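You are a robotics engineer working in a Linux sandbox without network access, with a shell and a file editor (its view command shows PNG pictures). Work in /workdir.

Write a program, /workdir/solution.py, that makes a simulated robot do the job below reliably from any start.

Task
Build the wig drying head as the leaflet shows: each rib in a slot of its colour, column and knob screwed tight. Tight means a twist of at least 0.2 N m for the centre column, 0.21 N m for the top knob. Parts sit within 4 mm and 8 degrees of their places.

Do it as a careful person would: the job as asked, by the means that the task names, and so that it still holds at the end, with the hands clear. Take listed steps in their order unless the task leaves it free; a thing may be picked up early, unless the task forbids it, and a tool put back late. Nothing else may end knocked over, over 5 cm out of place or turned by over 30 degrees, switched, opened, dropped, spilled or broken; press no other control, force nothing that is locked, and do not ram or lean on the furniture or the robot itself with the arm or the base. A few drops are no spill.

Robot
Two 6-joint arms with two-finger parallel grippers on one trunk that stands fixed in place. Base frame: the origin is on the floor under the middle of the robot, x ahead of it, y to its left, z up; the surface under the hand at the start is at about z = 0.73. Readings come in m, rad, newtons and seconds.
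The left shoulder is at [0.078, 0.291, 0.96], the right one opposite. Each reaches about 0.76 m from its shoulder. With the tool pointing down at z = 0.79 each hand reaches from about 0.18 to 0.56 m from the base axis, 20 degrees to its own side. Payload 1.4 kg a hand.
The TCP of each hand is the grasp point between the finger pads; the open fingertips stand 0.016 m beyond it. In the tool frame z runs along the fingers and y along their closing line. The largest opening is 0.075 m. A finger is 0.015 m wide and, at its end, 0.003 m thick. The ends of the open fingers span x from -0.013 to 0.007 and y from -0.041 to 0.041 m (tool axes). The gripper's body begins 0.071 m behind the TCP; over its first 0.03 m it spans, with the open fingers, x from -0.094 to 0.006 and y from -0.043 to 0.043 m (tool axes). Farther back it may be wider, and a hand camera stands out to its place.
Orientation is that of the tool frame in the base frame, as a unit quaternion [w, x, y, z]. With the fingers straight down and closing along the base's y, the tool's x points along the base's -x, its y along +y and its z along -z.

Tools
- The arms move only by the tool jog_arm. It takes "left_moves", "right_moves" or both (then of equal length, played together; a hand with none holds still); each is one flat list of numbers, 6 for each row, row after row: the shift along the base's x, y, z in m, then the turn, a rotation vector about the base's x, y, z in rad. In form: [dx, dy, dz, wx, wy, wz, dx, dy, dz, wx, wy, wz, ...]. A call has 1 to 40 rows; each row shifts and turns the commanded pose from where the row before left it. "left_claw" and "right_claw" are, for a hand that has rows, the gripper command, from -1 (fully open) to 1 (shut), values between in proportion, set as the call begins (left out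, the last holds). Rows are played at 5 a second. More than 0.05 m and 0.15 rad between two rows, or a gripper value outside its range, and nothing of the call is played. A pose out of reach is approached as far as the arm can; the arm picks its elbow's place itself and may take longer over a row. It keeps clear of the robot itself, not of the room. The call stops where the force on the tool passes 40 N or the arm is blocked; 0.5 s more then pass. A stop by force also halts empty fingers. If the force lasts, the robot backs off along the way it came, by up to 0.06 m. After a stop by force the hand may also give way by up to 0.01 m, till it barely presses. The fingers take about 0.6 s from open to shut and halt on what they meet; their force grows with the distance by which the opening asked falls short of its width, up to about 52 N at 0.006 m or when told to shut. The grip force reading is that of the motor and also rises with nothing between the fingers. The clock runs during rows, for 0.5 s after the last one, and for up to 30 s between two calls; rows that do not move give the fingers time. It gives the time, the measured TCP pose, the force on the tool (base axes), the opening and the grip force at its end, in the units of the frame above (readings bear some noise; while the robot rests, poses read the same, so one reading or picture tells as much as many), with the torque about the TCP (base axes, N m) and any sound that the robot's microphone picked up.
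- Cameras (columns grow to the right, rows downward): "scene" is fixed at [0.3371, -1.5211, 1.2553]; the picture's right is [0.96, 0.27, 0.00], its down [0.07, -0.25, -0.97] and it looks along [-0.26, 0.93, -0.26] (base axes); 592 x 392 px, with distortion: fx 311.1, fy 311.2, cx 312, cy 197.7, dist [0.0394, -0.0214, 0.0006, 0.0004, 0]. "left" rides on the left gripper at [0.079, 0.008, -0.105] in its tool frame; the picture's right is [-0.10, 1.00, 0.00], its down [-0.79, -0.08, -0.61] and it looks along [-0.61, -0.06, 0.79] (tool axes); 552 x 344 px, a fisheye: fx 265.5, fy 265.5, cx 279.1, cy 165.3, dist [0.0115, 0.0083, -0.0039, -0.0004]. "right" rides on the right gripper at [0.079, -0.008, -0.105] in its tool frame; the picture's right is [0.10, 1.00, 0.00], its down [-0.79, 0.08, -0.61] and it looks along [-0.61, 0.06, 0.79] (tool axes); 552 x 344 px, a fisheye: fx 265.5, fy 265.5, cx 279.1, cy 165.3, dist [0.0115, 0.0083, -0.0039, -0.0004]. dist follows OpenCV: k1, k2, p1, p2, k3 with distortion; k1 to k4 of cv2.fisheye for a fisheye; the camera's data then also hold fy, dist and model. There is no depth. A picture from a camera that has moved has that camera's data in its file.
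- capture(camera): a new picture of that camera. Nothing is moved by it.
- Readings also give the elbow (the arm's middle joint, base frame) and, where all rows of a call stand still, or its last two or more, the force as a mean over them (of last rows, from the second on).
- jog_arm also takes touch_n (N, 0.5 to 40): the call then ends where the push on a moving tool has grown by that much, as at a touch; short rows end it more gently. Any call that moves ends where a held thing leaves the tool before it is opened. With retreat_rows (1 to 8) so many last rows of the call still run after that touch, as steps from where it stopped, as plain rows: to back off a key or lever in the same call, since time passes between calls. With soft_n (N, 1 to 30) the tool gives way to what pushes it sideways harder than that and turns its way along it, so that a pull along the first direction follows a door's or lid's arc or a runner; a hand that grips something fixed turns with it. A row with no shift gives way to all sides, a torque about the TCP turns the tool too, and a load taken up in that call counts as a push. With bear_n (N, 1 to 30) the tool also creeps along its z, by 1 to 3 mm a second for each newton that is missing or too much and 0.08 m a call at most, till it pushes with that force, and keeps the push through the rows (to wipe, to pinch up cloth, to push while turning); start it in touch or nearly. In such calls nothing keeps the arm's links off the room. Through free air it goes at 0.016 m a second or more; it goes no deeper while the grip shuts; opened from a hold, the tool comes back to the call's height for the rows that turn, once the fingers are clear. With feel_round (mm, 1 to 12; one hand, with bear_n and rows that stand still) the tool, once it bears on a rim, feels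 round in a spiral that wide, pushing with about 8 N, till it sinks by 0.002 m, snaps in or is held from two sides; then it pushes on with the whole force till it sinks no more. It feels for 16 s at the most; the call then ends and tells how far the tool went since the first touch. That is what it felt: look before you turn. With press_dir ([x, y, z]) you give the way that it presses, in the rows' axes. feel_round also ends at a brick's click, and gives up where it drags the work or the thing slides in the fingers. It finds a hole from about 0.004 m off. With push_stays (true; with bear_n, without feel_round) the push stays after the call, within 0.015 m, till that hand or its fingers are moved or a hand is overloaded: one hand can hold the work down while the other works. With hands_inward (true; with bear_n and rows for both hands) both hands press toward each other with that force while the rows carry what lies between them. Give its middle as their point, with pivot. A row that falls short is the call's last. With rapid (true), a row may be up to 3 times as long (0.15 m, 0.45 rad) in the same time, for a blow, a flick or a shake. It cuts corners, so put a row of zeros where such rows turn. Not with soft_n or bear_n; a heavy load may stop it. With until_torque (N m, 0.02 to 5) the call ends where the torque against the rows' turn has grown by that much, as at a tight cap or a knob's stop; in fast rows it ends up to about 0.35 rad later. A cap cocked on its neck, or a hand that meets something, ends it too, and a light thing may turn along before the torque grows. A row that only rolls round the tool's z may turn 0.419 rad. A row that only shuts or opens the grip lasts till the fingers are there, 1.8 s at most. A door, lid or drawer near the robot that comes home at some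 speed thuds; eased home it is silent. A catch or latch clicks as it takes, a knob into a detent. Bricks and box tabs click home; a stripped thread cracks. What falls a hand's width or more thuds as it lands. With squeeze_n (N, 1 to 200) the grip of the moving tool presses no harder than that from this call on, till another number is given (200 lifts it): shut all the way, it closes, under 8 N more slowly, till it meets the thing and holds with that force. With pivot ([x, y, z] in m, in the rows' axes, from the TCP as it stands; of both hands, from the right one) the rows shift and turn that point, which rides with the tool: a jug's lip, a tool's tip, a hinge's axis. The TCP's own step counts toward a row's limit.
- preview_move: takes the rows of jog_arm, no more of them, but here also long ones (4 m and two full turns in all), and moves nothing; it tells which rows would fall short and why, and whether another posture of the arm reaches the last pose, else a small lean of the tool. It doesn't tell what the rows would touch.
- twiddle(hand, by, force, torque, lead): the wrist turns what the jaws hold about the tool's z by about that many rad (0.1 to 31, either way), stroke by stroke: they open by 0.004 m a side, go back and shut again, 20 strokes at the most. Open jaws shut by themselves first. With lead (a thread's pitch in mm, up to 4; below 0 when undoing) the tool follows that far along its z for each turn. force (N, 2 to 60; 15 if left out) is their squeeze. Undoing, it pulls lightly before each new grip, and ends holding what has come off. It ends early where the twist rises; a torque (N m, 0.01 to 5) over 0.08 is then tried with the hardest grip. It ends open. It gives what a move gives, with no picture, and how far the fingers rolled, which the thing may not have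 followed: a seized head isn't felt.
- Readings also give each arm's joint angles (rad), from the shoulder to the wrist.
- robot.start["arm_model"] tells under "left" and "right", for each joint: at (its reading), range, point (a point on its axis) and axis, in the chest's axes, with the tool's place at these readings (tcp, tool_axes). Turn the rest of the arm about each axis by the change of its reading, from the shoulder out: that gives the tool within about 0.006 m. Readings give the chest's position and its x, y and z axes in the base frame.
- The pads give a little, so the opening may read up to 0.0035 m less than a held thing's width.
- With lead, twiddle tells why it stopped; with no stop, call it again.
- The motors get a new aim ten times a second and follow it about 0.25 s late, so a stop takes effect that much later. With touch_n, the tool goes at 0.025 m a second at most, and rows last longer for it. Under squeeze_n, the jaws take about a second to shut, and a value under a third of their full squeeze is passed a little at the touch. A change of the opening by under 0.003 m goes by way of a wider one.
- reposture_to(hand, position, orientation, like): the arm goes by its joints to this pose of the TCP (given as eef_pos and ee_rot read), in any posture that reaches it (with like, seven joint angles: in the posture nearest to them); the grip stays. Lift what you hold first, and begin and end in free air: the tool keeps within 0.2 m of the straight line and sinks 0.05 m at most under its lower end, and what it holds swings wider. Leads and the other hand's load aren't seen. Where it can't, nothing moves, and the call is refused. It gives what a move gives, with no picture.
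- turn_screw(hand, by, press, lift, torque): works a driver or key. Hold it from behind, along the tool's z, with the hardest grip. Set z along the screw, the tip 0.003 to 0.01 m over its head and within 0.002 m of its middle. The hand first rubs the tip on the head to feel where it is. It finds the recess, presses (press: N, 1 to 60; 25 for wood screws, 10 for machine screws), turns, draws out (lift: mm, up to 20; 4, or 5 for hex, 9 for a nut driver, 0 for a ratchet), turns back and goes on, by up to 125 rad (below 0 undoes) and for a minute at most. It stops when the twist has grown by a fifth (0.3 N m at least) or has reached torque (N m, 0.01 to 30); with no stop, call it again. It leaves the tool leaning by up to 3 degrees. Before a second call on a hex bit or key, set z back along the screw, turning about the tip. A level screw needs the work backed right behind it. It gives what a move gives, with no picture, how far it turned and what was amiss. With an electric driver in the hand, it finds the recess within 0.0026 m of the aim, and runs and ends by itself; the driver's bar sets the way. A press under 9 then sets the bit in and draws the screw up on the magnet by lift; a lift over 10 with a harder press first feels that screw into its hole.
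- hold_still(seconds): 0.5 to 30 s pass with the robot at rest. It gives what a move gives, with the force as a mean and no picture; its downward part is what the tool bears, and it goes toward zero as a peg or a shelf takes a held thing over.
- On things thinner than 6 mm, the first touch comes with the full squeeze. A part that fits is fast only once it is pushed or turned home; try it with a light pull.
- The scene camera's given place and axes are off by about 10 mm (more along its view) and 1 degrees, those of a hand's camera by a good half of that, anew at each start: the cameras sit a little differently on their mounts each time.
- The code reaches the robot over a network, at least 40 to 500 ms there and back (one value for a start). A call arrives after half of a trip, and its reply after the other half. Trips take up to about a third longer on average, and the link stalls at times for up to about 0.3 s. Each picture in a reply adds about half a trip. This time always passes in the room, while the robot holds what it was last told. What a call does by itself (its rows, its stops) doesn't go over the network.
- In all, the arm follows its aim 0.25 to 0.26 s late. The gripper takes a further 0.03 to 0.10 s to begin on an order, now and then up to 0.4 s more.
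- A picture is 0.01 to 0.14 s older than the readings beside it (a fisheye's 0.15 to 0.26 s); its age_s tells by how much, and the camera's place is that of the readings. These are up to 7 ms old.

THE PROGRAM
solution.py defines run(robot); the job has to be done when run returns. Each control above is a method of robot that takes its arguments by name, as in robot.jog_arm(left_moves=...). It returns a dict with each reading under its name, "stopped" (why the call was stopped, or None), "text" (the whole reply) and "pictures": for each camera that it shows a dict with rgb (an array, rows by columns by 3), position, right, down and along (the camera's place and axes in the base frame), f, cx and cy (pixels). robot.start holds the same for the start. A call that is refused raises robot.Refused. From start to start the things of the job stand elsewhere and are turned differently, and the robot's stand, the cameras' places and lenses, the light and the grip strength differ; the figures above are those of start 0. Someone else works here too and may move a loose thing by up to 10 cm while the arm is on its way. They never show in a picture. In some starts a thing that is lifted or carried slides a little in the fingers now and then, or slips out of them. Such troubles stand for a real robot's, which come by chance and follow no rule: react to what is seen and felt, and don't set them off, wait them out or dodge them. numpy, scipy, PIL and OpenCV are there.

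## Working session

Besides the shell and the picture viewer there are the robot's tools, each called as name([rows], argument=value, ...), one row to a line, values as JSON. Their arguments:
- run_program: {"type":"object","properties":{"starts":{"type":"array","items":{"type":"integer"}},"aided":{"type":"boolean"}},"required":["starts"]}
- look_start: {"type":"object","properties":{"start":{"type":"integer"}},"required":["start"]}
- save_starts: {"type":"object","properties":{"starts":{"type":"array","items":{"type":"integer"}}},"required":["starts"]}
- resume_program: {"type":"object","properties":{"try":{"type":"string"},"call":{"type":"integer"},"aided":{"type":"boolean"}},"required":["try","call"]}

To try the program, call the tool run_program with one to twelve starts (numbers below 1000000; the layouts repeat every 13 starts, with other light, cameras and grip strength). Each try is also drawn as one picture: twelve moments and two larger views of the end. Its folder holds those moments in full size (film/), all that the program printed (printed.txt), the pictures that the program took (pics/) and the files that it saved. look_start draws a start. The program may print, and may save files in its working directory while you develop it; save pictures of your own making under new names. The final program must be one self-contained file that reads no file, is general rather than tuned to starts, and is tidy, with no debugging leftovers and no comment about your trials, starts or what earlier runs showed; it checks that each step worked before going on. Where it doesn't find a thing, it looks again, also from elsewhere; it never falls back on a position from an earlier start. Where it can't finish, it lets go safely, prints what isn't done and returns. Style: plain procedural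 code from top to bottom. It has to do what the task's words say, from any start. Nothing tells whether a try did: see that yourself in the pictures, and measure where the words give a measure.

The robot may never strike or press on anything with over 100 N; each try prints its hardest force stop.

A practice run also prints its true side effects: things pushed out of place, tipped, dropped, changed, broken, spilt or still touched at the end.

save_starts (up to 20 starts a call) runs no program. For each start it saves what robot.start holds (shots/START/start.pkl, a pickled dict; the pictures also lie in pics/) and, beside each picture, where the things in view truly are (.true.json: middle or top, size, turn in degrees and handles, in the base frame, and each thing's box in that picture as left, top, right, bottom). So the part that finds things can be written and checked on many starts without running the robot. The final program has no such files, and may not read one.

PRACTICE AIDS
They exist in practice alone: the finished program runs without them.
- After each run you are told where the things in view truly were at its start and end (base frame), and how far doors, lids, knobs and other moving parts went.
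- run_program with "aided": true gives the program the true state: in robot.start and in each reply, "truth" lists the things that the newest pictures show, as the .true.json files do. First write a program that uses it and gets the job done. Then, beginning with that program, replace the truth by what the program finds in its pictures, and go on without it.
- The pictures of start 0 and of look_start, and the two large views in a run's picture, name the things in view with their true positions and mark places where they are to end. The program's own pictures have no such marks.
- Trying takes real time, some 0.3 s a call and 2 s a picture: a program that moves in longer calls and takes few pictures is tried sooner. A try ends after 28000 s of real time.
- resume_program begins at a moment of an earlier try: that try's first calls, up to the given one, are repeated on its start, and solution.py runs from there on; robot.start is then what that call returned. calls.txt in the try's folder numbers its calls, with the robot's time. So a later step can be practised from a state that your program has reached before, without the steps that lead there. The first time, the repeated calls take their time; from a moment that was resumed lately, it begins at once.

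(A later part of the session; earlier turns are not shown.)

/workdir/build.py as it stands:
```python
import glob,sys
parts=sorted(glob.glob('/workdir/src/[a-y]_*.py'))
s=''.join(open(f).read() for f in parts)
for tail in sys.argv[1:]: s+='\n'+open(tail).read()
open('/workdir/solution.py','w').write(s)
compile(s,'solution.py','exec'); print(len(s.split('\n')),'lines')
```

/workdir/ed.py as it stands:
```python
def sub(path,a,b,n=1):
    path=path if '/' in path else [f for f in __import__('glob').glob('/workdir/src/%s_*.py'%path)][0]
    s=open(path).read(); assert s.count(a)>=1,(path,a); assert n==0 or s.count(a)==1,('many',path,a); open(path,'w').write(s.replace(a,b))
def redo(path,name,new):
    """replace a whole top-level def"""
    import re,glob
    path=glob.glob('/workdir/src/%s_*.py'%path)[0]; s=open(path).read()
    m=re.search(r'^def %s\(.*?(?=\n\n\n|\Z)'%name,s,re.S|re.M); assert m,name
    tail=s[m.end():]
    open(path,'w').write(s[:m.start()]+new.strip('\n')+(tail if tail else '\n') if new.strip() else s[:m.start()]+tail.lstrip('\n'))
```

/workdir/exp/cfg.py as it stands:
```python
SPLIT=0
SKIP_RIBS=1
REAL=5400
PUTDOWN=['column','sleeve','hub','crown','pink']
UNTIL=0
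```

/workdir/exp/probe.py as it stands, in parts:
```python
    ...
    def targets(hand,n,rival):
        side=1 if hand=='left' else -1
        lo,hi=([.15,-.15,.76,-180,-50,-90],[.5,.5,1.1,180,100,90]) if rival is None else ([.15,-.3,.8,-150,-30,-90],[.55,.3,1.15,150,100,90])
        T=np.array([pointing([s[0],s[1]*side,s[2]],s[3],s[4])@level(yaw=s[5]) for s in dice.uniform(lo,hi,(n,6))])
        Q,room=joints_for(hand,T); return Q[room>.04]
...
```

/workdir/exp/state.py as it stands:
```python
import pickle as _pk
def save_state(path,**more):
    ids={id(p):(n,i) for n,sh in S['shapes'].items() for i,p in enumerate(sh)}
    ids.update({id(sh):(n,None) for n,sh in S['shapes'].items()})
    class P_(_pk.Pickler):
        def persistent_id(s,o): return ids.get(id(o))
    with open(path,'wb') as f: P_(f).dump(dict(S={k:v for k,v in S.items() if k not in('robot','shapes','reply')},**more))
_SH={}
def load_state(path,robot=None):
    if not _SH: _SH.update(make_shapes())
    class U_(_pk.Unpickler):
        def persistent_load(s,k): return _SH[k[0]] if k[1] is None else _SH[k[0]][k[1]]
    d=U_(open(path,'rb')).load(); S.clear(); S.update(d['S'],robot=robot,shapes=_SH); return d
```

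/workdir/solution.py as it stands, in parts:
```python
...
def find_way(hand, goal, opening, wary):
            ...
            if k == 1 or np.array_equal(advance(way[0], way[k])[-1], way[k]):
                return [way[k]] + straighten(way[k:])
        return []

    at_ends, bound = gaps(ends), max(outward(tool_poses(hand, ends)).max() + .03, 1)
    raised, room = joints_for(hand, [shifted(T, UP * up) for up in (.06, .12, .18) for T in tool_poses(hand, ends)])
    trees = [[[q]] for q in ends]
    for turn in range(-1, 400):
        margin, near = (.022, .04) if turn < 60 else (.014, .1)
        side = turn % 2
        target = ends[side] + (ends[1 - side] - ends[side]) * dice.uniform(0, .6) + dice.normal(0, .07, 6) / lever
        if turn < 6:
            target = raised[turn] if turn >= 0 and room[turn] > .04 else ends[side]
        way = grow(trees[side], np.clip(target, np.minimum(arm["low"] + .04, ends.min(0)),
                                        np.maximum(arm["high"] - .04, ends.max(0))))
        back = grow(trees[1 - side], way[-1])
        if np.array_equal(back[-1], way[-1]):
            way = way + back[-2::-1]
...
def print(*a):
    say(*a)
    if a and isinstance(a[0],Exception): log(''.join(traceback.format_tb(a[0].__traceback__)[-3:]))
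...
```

```bash
cd /workdir && sed -n 371,720p src/f_handle.py
```

```text
    Q = reachable(hand, [over_seat(thing, seat, *row[:6]) for row in way])
    drive(hand, Q, speed, push=(way[:, 6:] * [1, 1, -1]) @ axes.T, halts=True)


def sits(thing, seat):
    off, lean = standing(thing, seat)
    most = 7 if thing["name"] in BULGE else 5  # a rib has play in its slot
    return norm(off[:2]) < 3.5 and abs(off[2] - MOUNTS[thing["name"]].rest) < 3 and lean < most


def push_home(hand, thing, seat):
    """Slides a part that has started down its seat, and rocks it if it sticks. Tells whether it has arrived."""
    how, stuck = MOUNTS[thing["name"]], 0
    height = standing(thing, seat)[0][2]
    while stuck < 3 and height < how.touch - 1 - stuck:
        goal = max(how.rest - 2, height - (10 if stuck or height > how.touch - 6 else 100))
        if stuck:
            way = [(goal, 0, 0, x * stuck, y * stuck, 2 * x * y * stuck, 0, 0, 4 + stuck)
                   for x, y in ((1, 1), (-1, 1), (-1, -1), (1, -1), (0, 0))]
            follow(hand, thing, seat, np.array(way), .15)
        else:
            glide(hand, [over_seat(thing, seat, goal)], .25, push=-3 * UP)
        check_hold(hand)
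        if standing(thing, seat)[0][2] < how.rest + 3:
            look(OTHER[hand])
            if sits(thing, seat):
                return True
        height, before = standing(thing, seat)[0][2], height
        stuck += height > before - 3
    return False


def caught(hand):
    """Tells by a light pull whether the held part has caught its thread."""
    low = pose(S["tool"][hand])
    glide(hand, [shifted(low, UP * .01)], .2)
    return pose(S["tool"][hand])[2, 3] - low[2, 3] < .0045


def lift_out(hand, thing, seat):
    relax(hand)
    rise = MOUNTS[thing["name"]].free + 6 - standing(thing, seat)[0][2]
    glide(hand, [shifted(pose(S["tool"][hand]), UP * np.clip(rise, 1, 110) * MM)], .3)


def thread_in(hand, thing, seat):
    """Brings the held part into its seat; after a miss it comes from another side, and then aims a little off."""
    ways = ways_in(hand, thing, seat)
    for attempt in range(6):
        way = ways[attempt % len(ways)].copy()
        readings = sweep(hand, thing, seat, way)
        if attempt == 3 or crowded(hand, readings, .022):
            watch(OTHER[hand], thing, readings)
        way[:, [1, 2, 5]] += S["dice"].normal(0, [1, 1, 1.5]) * (attempt > 1)
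        home_in(hand, over_seat(thing, seat, *way[0, :6]), near=.003)
        sight(hand, thing)
        try:
            follow(hand, thing, seat, way, .12)
            arrived = push_home(hand, thing, seat)
            if caught(hand) if MOUNTS[thing["name"]].rest else arrived:
                return
        except Trouble as trouble:
            print(trouble)
            check_hold(hand)
        lift_out(hand, thing, seat)
    if thing["name"] == "hub":
        the("foot")["read"] = False  # the post may be turned otherwise than it looked
    raise Trouble(f"the {thing['name']} does not go in")


def check_seat(eye, thing, seat):
    """Makes sure by sight that a part which has been let go sits in its seat."""
    points = put(pose(thing), thing["shape"][0]["edges"][::4, :3]) + UP * MM
    views = [look(eye)]
    while len(views) < 3 and not (seen(thing, views[-1]) and sits(thing, seat)):
        doubt(thing, 1.5, 2, add=True)
        views.append(look_at(eye, points, .22, .32, TABLE + .12, [view["eye"][:3, 3] for view in views]))
    if not seen(thing, *views):
        write_off(thing)
    if not seen(thing, *views) or not sits(thing, seat):
        raise Trouble(f"the {thing['name']} does not sit in its place")
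    attach(thing, thing["parent"], shifted(seat, UP * MOUNTS[thing["name"]].rest * MM), .4, 1, play=(.3, 1))
    thing["seated"] = True


def mount(hand, thing, seat):
    name = thing["name"]
    how = MOUNTS[name]
    seats = [seat @ level(yaw=spin) for spin in SPINS] if name in ROUND and name != "hub" else [seat]
    cost = place_cost(hand, thing, seats, inv(thing["place"])[None], width_of(name))[0]
    if cost.min() == np.inf:
        raise Trouble(f"the {name} cannot be mounted as it is held")
    seat = seats[np.argmin(cost)]
    readings = sweep(hand, thing, seat, ways_in(hand, thing, seat)[0])
    make_room(hand, readings)
    travel(hand, readings[1])
    check_hold(hand)
    watch(OTHER[hand], thing, readings)
    sight(hand, thing)
    thread_in(hand, thing, seat)
    if name == "hub":  # it has play on the post, and will be drawn clockwise as the column and knob are tightened
        seat = seat @ level(yaw=3)
        with suppress(Trouble):
            glide(hand, [over_seat(thing, seat, 0)], .15, push=-UP)
    relax(hand)
    attach(thing, the(how.base), shifted(seat, UP * how.rest * MM), 1, 1.5, play=(2, 3))
    let_go(hand)
    check_seat(OTHER[hand], thing, seat)


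def free_seats(name):
    if name not in BULGE:
        return [level(z=MOUNTS[name].seat * MM, yaw=yaw) for yaw in ((0, 180) if name == "hub" else (0,))]
    seats = [level(yaw=45 * k) @ level(SLOT_RADIUS) for k, colour in enumerate(SLOT_COLOURS) if colour == name]
    return [T for T in seats if not any(t["seated"] and norm((t["place"] - T)[:2, 3]) < .015 for t in named(name))]


def install(thing):
    """Takes a part from where it is, be that in a hand, to its seat."""
    plan, seat = choose(thing, free_seats(thing["name"]))
    step = plan[0]
    try:
        if not keeper_of(thing):
            pick(step[0], thing, step[1])
        step = plan[-1]
        if len(plan) > 1:
            hand_over(plan[0][0], thing, step[1])
        if seat is None:
            raise Trouble(f"the {thing['name']} has to change hands once more")
        mount(step[0], thing, seat)
    except Trouble:
        thing["failed"].append(step)
        raise


# ---------------------------------------------------------------- looking the head over

def look_over():
    """Looks at the head from four sides. Gives the ribs that lean in their slots and the parts that don't show."""
    parts, views = [t for t in S["things"] if t["seated"]], []
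    ribs = [t for t in parts if t["name"] in BULGE]
    points = np.vstack([put(pose(t), t["shape"][0]["edges"][::20, :3]) for t in parts])
    for rib in ribs:
        doubt(rib, 0, [3, 0, 0], add=True)
    for hand in HANDS * 2:
        with suppress(Trouble):
            views.append(look_at(hand, points, .28, .38, avoid=[view["eye"][:3, 3] for view in views]))
    if not views or not seen(the("foot"), *views):
        raise Trouble("the head could not be looked over")
    edges = [edge for view in views for edge in view["edges"] if edge["weight"].sum() > 25]
    return ([rib for rib in ribs if abs(rib["place"][2, 1]) > np.radians(2.2)],
            [t for t in parts if max((edge["support"] for edge in edges if edge["node"] is t), default=1) < .3])


def set_upright(rib):
    """Takes hold of a rib that leans in its slot, sets it upright and lets go again."""
    hub, seat = the("hub"), level(yaw=45 * round(yaw_of(rib["place"]) / 45)) @ level(SLOT_RADIUS)
    G, width, _ = grips(rib["name"])
    costs = {hand: pick_cost(hand, rib, G, width) + shunned(rib, hand, G) for hand in HANDS}
    hand = min(HANDS, key=lambda h: costs[h].min())
    if costs[hand].min() == np.inf:
        raise Trouble(f"no room to set the {rib['name']} upright")
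    grip = G[np.argmin(costs[hand])]
    rib["failed"].append((hand, grip))  # should it lean again, it is gripped otherwise
    take_hold(hand, rib, grip)
    try:
        home_in(hand, over_seat(rib, seat, .5), .15)
        look(hand)
        glide(hand, [over_seat(rib, seat, 0)], .15, push=-UP)
        relax(hand)
    finally:
        attach(rib, hub, seat, .4, 1, play=(.3, 1))
        let_go(hand)


def check_head():
    """Passes once a look shows every part in its place; ribs that lean are set upright for the next look."""
    leaning, unseen = look_over()
    for rib in leaning:
        set_upright(rib)
    if leaning or unseen:
        raise Trouble("seen out of place: " + ", ".join(t["name"] for t in leaning + unseen))


# ---------------------------------------------------------------- screwing

THREAD_PITCH = 1.25  # mm
STROKE_STEP = 8  # degrees
IDLE = .08  # N m that the wrist reads while it turns a loose part
TIGHT = .31  # N m beyond the idle reading: half as much again as is asked for
MOST = .42  # N m beyond the idle reading: still too little to turn the foot along


def turning_poses(thing, spins, pitch):
    T = pose(thing)
    floor = {"column": 70, "knob": 4}[thing["name"]]
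    return np.array([level(*T[:3, 3]) @ round_grip(floor, spin, pitch) @ PINCH for spin in spins])


def longest_stroke(thing, opening):
    """The hand, headings and pitch that turn a part clockwise the farthest in one go."""
    spins, strokes = np.arange(360, -360, -STROKE_STEP), []
    for hand in HANDS:
        for pitch in (0, 7, 14, 21, 30):
            T = turning_poses(thing, spins, pitch)
            Q = joints_for(hand, T)[0]
            good = np.flatnonzero(standing_cost(hand, np.stack([T, shifted(T, UP * .005)], 1), opening, []) < np.inf)
            breaks = (np.diff(good) > 1) | (np.abs(np.diff(Q[good], axis=0)).max(1, initial=0) > .3)
            run = max(np.split(good, np.flatnonzero(breaks) + 1), key=len)[:28]
            strokes.append((len(run) - pitch / 3, hand, spins[run], pitch))
    _, hand, spins, pitch = max(strokes, key=lambda stroke: stroke[0])
    if len(spins) < 8:
        raise Trouble(f"no room to turn the {thing['name']}")
    return hand, spins, pitch


def twist_up(hand, Q):
    """Turns the gripped part along the readings Q, in steps too short to overdo it. Gives the twist reached."""
    arm, turn, twists = S["arm"][hand], 0, [0, 0]
    offset = arm["aim"] - Q[0]
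    with suppress(Trouble):
        while np.mean(twists[-2:]) < TIGHT and turn < len(Q) - 1 and len(twists) < 40:
            turn += max(MOST - twists[-1], .03) / SPRING[5] / np.radians(STROKE_STEP)
            aim = offset + [np.interp(turn, range(len(Q)), q) for q in Q.T]
            rows, arm["aim"] = rows_between(hand, [arm["aim"], aim], 1), aim
            play(hand, rows)
            twists.append(S["reply"][hand + "_torque"][2] - IDLE)
    return np.mean(twists[-2:])


def run_down(hand, Q, width):
    """Spins a part along the readings Q with a light grip, which slips before it could harm. Tells if it ran freely."""
    try:
        drive(hand, Q, len(Q) / 16 + .3, 0, wait=6, squeeze_n=.54 / width, until_torque=.12)
    except Trouble:
        return False
    return S["reply"][hand + "_torque"][2] - IDLE < .12


def screw_home(thing):
    """Turns a part down its stud, stroke by stroke, and then twists it tight."""
    name = thing["name"]
    width = width_of(name)
    opening = width + .022
    hand, spins, pitch = longest_stroke(thing, opening)
    arm, seat = S["arm"][hand], free_seats(name)[0]
    whole = reachable(hand, turning_poses(thing, spins, pitch))
    middle = np.clip(np.argmin(np.abs(whole[:, 5])), 3, len(spins) - 4)
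    make_room(hand, whole)
    start = turning_poses(thing, spins[:1], pitch)[0]
    travel(hand, reachable(hand, drawn_back(start, .035))[0], opening)
    if not seen(the("foot"), look(hand)):
        lose(the("foot"))
        raise Trouble("the foot is not where it was")
    home_in(hand, turning_poses(thing, spins[:1], pitch)[0], near=.003)
    look(hand)
    try:
        free, twist = True, 0
        for _ in range(int(2 * MOUNTS[name].rest / THREAD_PITCH * 360 / np.ptp(spins)) + 8):
            Q = reachable(hand, turning_poses(thing, spins, pitch))
            now, first = np.argmin(norm(Q - arm["q"], axis=1)), 0 if free else middle - 3
            drive(hand, Q[np.linspace(now, first, abs(now - first) + 1).round().astype(int)], 2)
            learn(hand, .5)
            if free:
                free = run_down(hand, Q, width)
                down = min(THREAD_PITCH * np.ptp(spins) / 360 * free, standing(thing, seat)[0][2])
                thing["place"] = shifted(thing["place"], -UP * down * MM)
            else:
                drive(hand, Q[first:first + 1])
                set_fingers(hand, 0)
                twist = twist_up(hand, Q[first:middle + 4])
                free = twist < .1
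            gripped = abs(arm["opening"] - width) < .004
            set_fingers(hand, opening, squeeze_n=200)
            if not gripped:
                raise Trouble(f"the fingers have missed the {name}")
            if twist >= TIGHT:
                print(f"the {name} is tight: {twist:.2f} N m")
                return
        raise Trouble(f"the {name} does not get tight")
    finally:
        back_off(hand)
        doubt(the("foot"), [1.5, 1.5, 0], [0, 0, 3], add=True)
        doubt(thing, [0, 0, 2], 0, add=True)
        look(hand)


# ---------------------------------------------------------------- bringing the foot within reach of both hands

WORKPLACE = np.array([.315, .035])
FOOT_WEIGHT = 13  # newtons


def workplace(foot):
    """The spot near WORKPLACE that the foot and its dish are best carried to, past all else on the table."""
    others = [t for t in S["things"] if not rides_on(t, foot)]
    rim = skin(S["shapes"]["dish"][0]["corners"], .015) + UP * .012

    def cost(spot):
        centres = np.linspace(pose(foot)[:3, 3], np.r_[spot, TABLE], 12)[2:, None] + rim
        room = gaps_to_things(centres, np.zeros(len(rim)), others).min()
        return norm(spot - WORKPLACE) + 5 * max(0, .012 - room) + max(0, off_table(spot[None], .07)[0] - .15)

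    return min((WORKPLACE + [x, y] for x in np.arange(0, .11, .02) for y in np.arange(-.06, .07, .02)), key=cost)


def bring_foot():
    """Carries the foot, just clear of the table, to where both hands reach over the finished head."""
    foot = the("foot")
    here, spot = pose(foot), workplace(foot)
    if norm(here[:2, 3] - spot) < .015:
        return
    bearing = np.degrees(np.arctan2(*(spot - S["arm"]["left"]["base"][:2])[::-1]))
    goal = level(*spot, TABLE, yaw_of(here) + (bearing - yaw_of(here)) % 45 - 22.5)
    headings, pitches = (v.ravel() for v in np.meshgrid(range(0, 360, 90), range(0, 51, 5)))
    G = np.array([pointing([0, 0, .075], heading, pitch) @ PINCH for heading, pitch in zip(headings, pitches)])
    costs = {}
    for hand in HANDS:
        costs[hand] = standing_cost(hand, np.stack([here @ G, drawn_back(here @ G)], 1), .03, []) + pitches / 60
        costs[hand] += standing_cost(hand, np.stack([goal @ G, drawn_back(goal @ G)], 1), .03, [foot])
    hand = min(HANDS, key=lambda h: costs[h].min())
    if costs[hand].min() == np.inf:
        raise Trouble("no way to carry the foot")
    best = np.argmin(costs[hand])
    make_room(hand, reachable(hand, [here @ G[best], goal @ G[best]]))
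    width = .009 if headings[best] % 180 else .014
    foot["read"] = False  # until the fingers bear out how the post is turned
    close_in(hand, foot, G[best], width)
    try:
        if S["arm"][hand]["opening"] > width + .001:
            raise Trouble("the post is not turned as it looked")
        askew = gap(pose(foot), pose(S["tool"][hand]) @ inv(G[best]))[5]
        foot.update(place=foot["place"] @ level(yaw=np.degrees(askew)), read=True)
        relax(hand)
        there = goal @ inv(foot["place"])
        glide(hand, [shifted(pose(S["tool"][hand]), UP * .012)], .2, push=UP * FOOT_WEIGHT)
        glide(hand, [shifted(there, UP * .012)], .3, push=UP * FOOT_WEIGHT)
        glide(hand, [there], .2)
        relax(hand)
    finally:
        T = pose(foot)
        attach(foot, S["table"], level(T[0, 3], T[1, 3], 0, yaw_of(T)), [4, 4, 0], [0, 0, 2])
        let_go(hand, .016)
    if not seen(foot, look(hand)):
        lose(foot)
    if norm(pose(the("foot"))[:2, 3] - spot) > .025:
        raise Trouble("the foot has not arrived")
```

```bash
cd /workdir && cp -r src old/src_041 && python3 - <<'E'
from ed import *
sub('d',"""        margin, near = (.022, .04) if turn < 60 else (.014, .1)
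""","""        margin, near = np.interp(turn, [50, 130], [.022, .014]), np.interp(turn, [50, 130], [.04, .1])
""")
E
python3 build.py && awk 'length>120' solution.py | wc -l; python3 -m pyflakes solution.py 2>&1 | head; nproc
python3 - <<'E'
import re,ast
s=open('/workdir/solution.py').read(); t=ast.parse(s)
names=[n.name for n in t.body if isinstance(n,(ast.FunctionDef,ast.ClassDef))]
for n in t.body:
    if isinstance(n,ast.Assign):
        for x in ast.walk(n.targets[0]):
            if isinstance(x,ast.Name): names.append(x.id)
    if isinstance(n,(ast.Import,ast.ImportFrom)): names+=[a.asname or a.name for a in n.names]
print([n for n in names if len(re.findall(r'\b'+n+r'\b',s))<2])
E
grep -n -i "truth\|open(\|debug\|trial\|start 0\|imwrite\|pickle\|todo" solution.py
(python3 fake.py 1 | grep -v "^   [twp]" | tail -4) & (python3 fake.py 4 | grep -v "^   [twp]" | tail -4) & wait
```

```text
2217 lines
0
python3.13: No module named pyflakes
2
[]
706:    result, camera["place"] = max(fits, key=lambda trial: trial[0]["worth"])
829:    last, trials = thing["place"], []
843:            trials += [(backing(result["edges"], thing) - leak(view, edge), thing["place"], result)
845:    worth, place, result = max(trials, key=lambda trial: trial[0], default=(0, None, None))
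the knob is tight: 0.42 N m
1 screw knob cpu 0.9 sim 115
1 last check cpu 0.8 sim 9
total 1 cpu 37 sim 826 calls 351 looks 140
the knob is tight: 0.42 N m
4 screw knob cpu 0.9 sim 114
4 last check cpu 0.8 sim 9
total 4 cpu 46 sim 845 calls 354 looks 140
```

```bash
cd /workdir && sed -n 1,75p src/a_base.py
```

```text
"""Builds the wig drying head: dish, sleeve, hub, column, eight ribs, crown and knob.

Every hand-camera picture is matched against outline models of the parts and the fingers. One
Kalman filter keeps the poses of the parts, the way they sit in the fingers and the errors of
the arms and camera mounts. Moves are planned in joint space around all that the filter knows.
"""
from collections import namedtuple
from contextlib import contextmanager, suppress
from functools import lru_cache

import cv2
import numpy as np
from numpy.linalg import inv, norm
from scipy.linalg import block_diag
from scipy.spatial import ConvexHull, cKDTree
from scipy.spatial.transform import Rotation

MM = 1e-3
HANDS = ("left", "right")
OTHER = {"left": "right", "right": "left"}
UP = np.array([0., 0., 1.])
TABLE = 0.73
OPEN = 0.075

S = {}  # the state of the run; wake() fills it


# ---------------------------------------------------------------- poses

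def unit(v):
    return v / (norm(v, axis=-1, keepdims=True) + 1e-12)


def rot(v):
    return cv2.Rodrigues(np.array(v, float))[0]


def cross(a, b):
    return a[..., [1, 2, 0]] * b[..., [2, 0, 1]] - a[..., [2, 0, 1]] * b[..., [1, 2, 0]]


def frame(p=(0, 0, 0), R=np.eye(3)):
    T = np.eye(4)
    T[:3, :3], T[:3, 3] = R, p
    return T


def level(x=0, y=0, z=0, yaw=0):
    """A level frame, turned by yaw degrees."""
    return frame([x, y, z], rot(UP * np.radians(yaw)))


def yaw_of(T):
    return np.degrees(np.arctan2(T[1, 0], T[0, 0]))


def pointing(p, heading, pitch):
    """A tool pose: fingers down, then pitched up by so many degrees toward the heading."""
    return level(*p, heading) @ frame(R=rot([0, -np.radians(pitch), 0]) @ np.diag([-1., 1, -1]))


def put(T, P):
    """Points P under one pose or under a stack of poses."""
    if T.ndim == 2:
        return np.asarray(P) @ T[:3, :3].T + T[:3, 3]
    return np.asarray(P) @ T[:, :3, :3].transpose(0, 2, 1) + T[:, None, :3, 3]


def shifted(T, step):
    T = T.copy()
    T[..., :3, 3] += step
    return T


def turned(T, turn, about):
```

```bash
cd /workdir && sed -n 680,712p solution.py; sed -n 822,855p solution.py
```

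```text
    for edge in edges:
        edge.update(hit=project(view, put(pose(edge["node"]), edge["P"])), good=.7)
    return solve(view, [e for e in edges if e["weight"].sum() > 6], .6)


def accept(result):
    """Takes a fit over into the nodes, and notes in them how well the view bore them out."""
    for node in S["nodes"]:
        x = result["x"][node["at"]]
        if "bias" in node:
            node["bias"] = node["bias"] + x
        else:
            node["place"] = node["place"] @ frame(x[:3], rot(x[3:]))
    for edge in result["edges"]:
        edge["node"]["support"] = edge["support"]
    S["P"] = (result["P"] + result["P"].T) / 2
    result["view"]["eye"] = pose(S["camera"][result["view"]["hand"]])


def find_fingers(view):
    """Learns from the fingers how a hand's camera sits on its mount, starting from several distances to them."""
    camera, fits = S["camera"][view["hand"]], []
    doubt(camera, 8, .5)
    for depth in np.linspace(-.021, .021, 7):
        camera["place"] = camera["told"] @ level(z=depth)
        fits.append((fit(view, [camera["parent"]]), camera["place"]))
    result, camera["place"] = max(fits, key=lambda trial: trial[0]["worth"])
    accept(result)
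    camera["found"] = camera["parent"]["support"] > .65


def believe(view):
    """Corrects the filter by a view; where things fit badly, tries again with more doubt about them."""
        thing = hub["parent"] if hub["seated"] else hub
        thing["place"] = thing["place"] @ level(yaw=yaws[np.argmax(scores)])
        doubt(thing, 0, [0, 0, 2], add=True)


def claim(view, thing):
    """Puts a missing thing's model at the spotted place that the view bears out best, if any."""
    last, trials = thing["place"], []
    family = [thing] + [t for t in S["things"] if t["seated"] and rides_on(t, thing)]
    top = max((t for t in family if t is thing or t["name"] in ("dish", "hub")), key=lambda t: pose(t)[2, 3])
    places = spot(view, top["name"], TABLE + pose(top)[2, 3] - pose(thing)[2, 3], *thing["area"])
    S["things"].append(thing)
    for T in places + [pose(thing)] * (top is not thing):  # a head that is partly built may not have moved at all
        yaw = yaw_of(last)
        if thing["name"] == "holder":
            yaw = yaw_of(T) + 180 * round((yaw - yaw_of(T)) / 180)
        attach(thing, S["table"], level(T[0, 3], T[1, 3], 0, yaw), [60, 60, 0], [0, 0, 10])
        if top["name"] == "hub":
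            turn_by_marks(view, top, 4 * top["seated"])
        if not overlaps(thing) and in_sight(view, thing) > .6:
            result = fit(view, family, widest=15)
            trials += [(backing(result["edges"], thing) - leak(view, edge), thing["place"], result)
                       for edge in result["edges"] if edge["node"] is top]
    worth, place, result = max(trials, key=lambda trial: trial[0], default=(0, None, None))
    if worth > .45:
        thing.update(place=place, proof=[view["eye"][:3, 3]])
        accept(result)
        S["missing"] = without(S["missing"], thing)
    else:
        thing["place"] = last
        S["things"].pop()


def read_holder(view, holder):
```

```bash
cd /workdir && sed -i 's/lambda trial: trial\[0\]/lambda option: option[0]/; s/\btrials\b/options/g' src/b_vision.py src/c_find.py && python3 build.py && grep -n -i "trial" solution.py; grep -n "option" solution.py | head -20; awk 'length>120' solution.py | wc -l; cp -r src old/src_042
```

```text
2217 lines
706:    result, camera["place"] = max(fits, key=lambda option: option[0]["worth"])
829:    last, options = thing["place"], []
843:            options += [(backing(result["edges"], thing) - leak(view, edge), thing["place"], result)
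845:    worth, place, result = max(options, key=lambda option: option[0], default=(0, None, None))
1076:def play(hand, rows, opening=None, **options):
1080:        options[hand + "_claw"] = float(np.clip(1 - 2 * opening / OPEN, -1, 1))
1084:            note(S["robot"].jog_arm(**{hand + "_moves": rows[first:first + 40].ravel().tolist()}, **options))
1094:def drive(hand, Q, speed=1, opening=None, push=(0, 0, 0), halts=False, wait=0, **options):
1109:    play(hand, np.vstack(rows), opening, **options, **{"rapid": True} if speed > 1 else {})
1119:def glide(hand, poses, speed=.4, **options):
1127:    drive(hand, reachable(hand, way), speed, **options)
1154:def set_fingers(hand, opening, **options):
1156:        play(hand, np.zeros((1, 6)), opening, **options)
0
```

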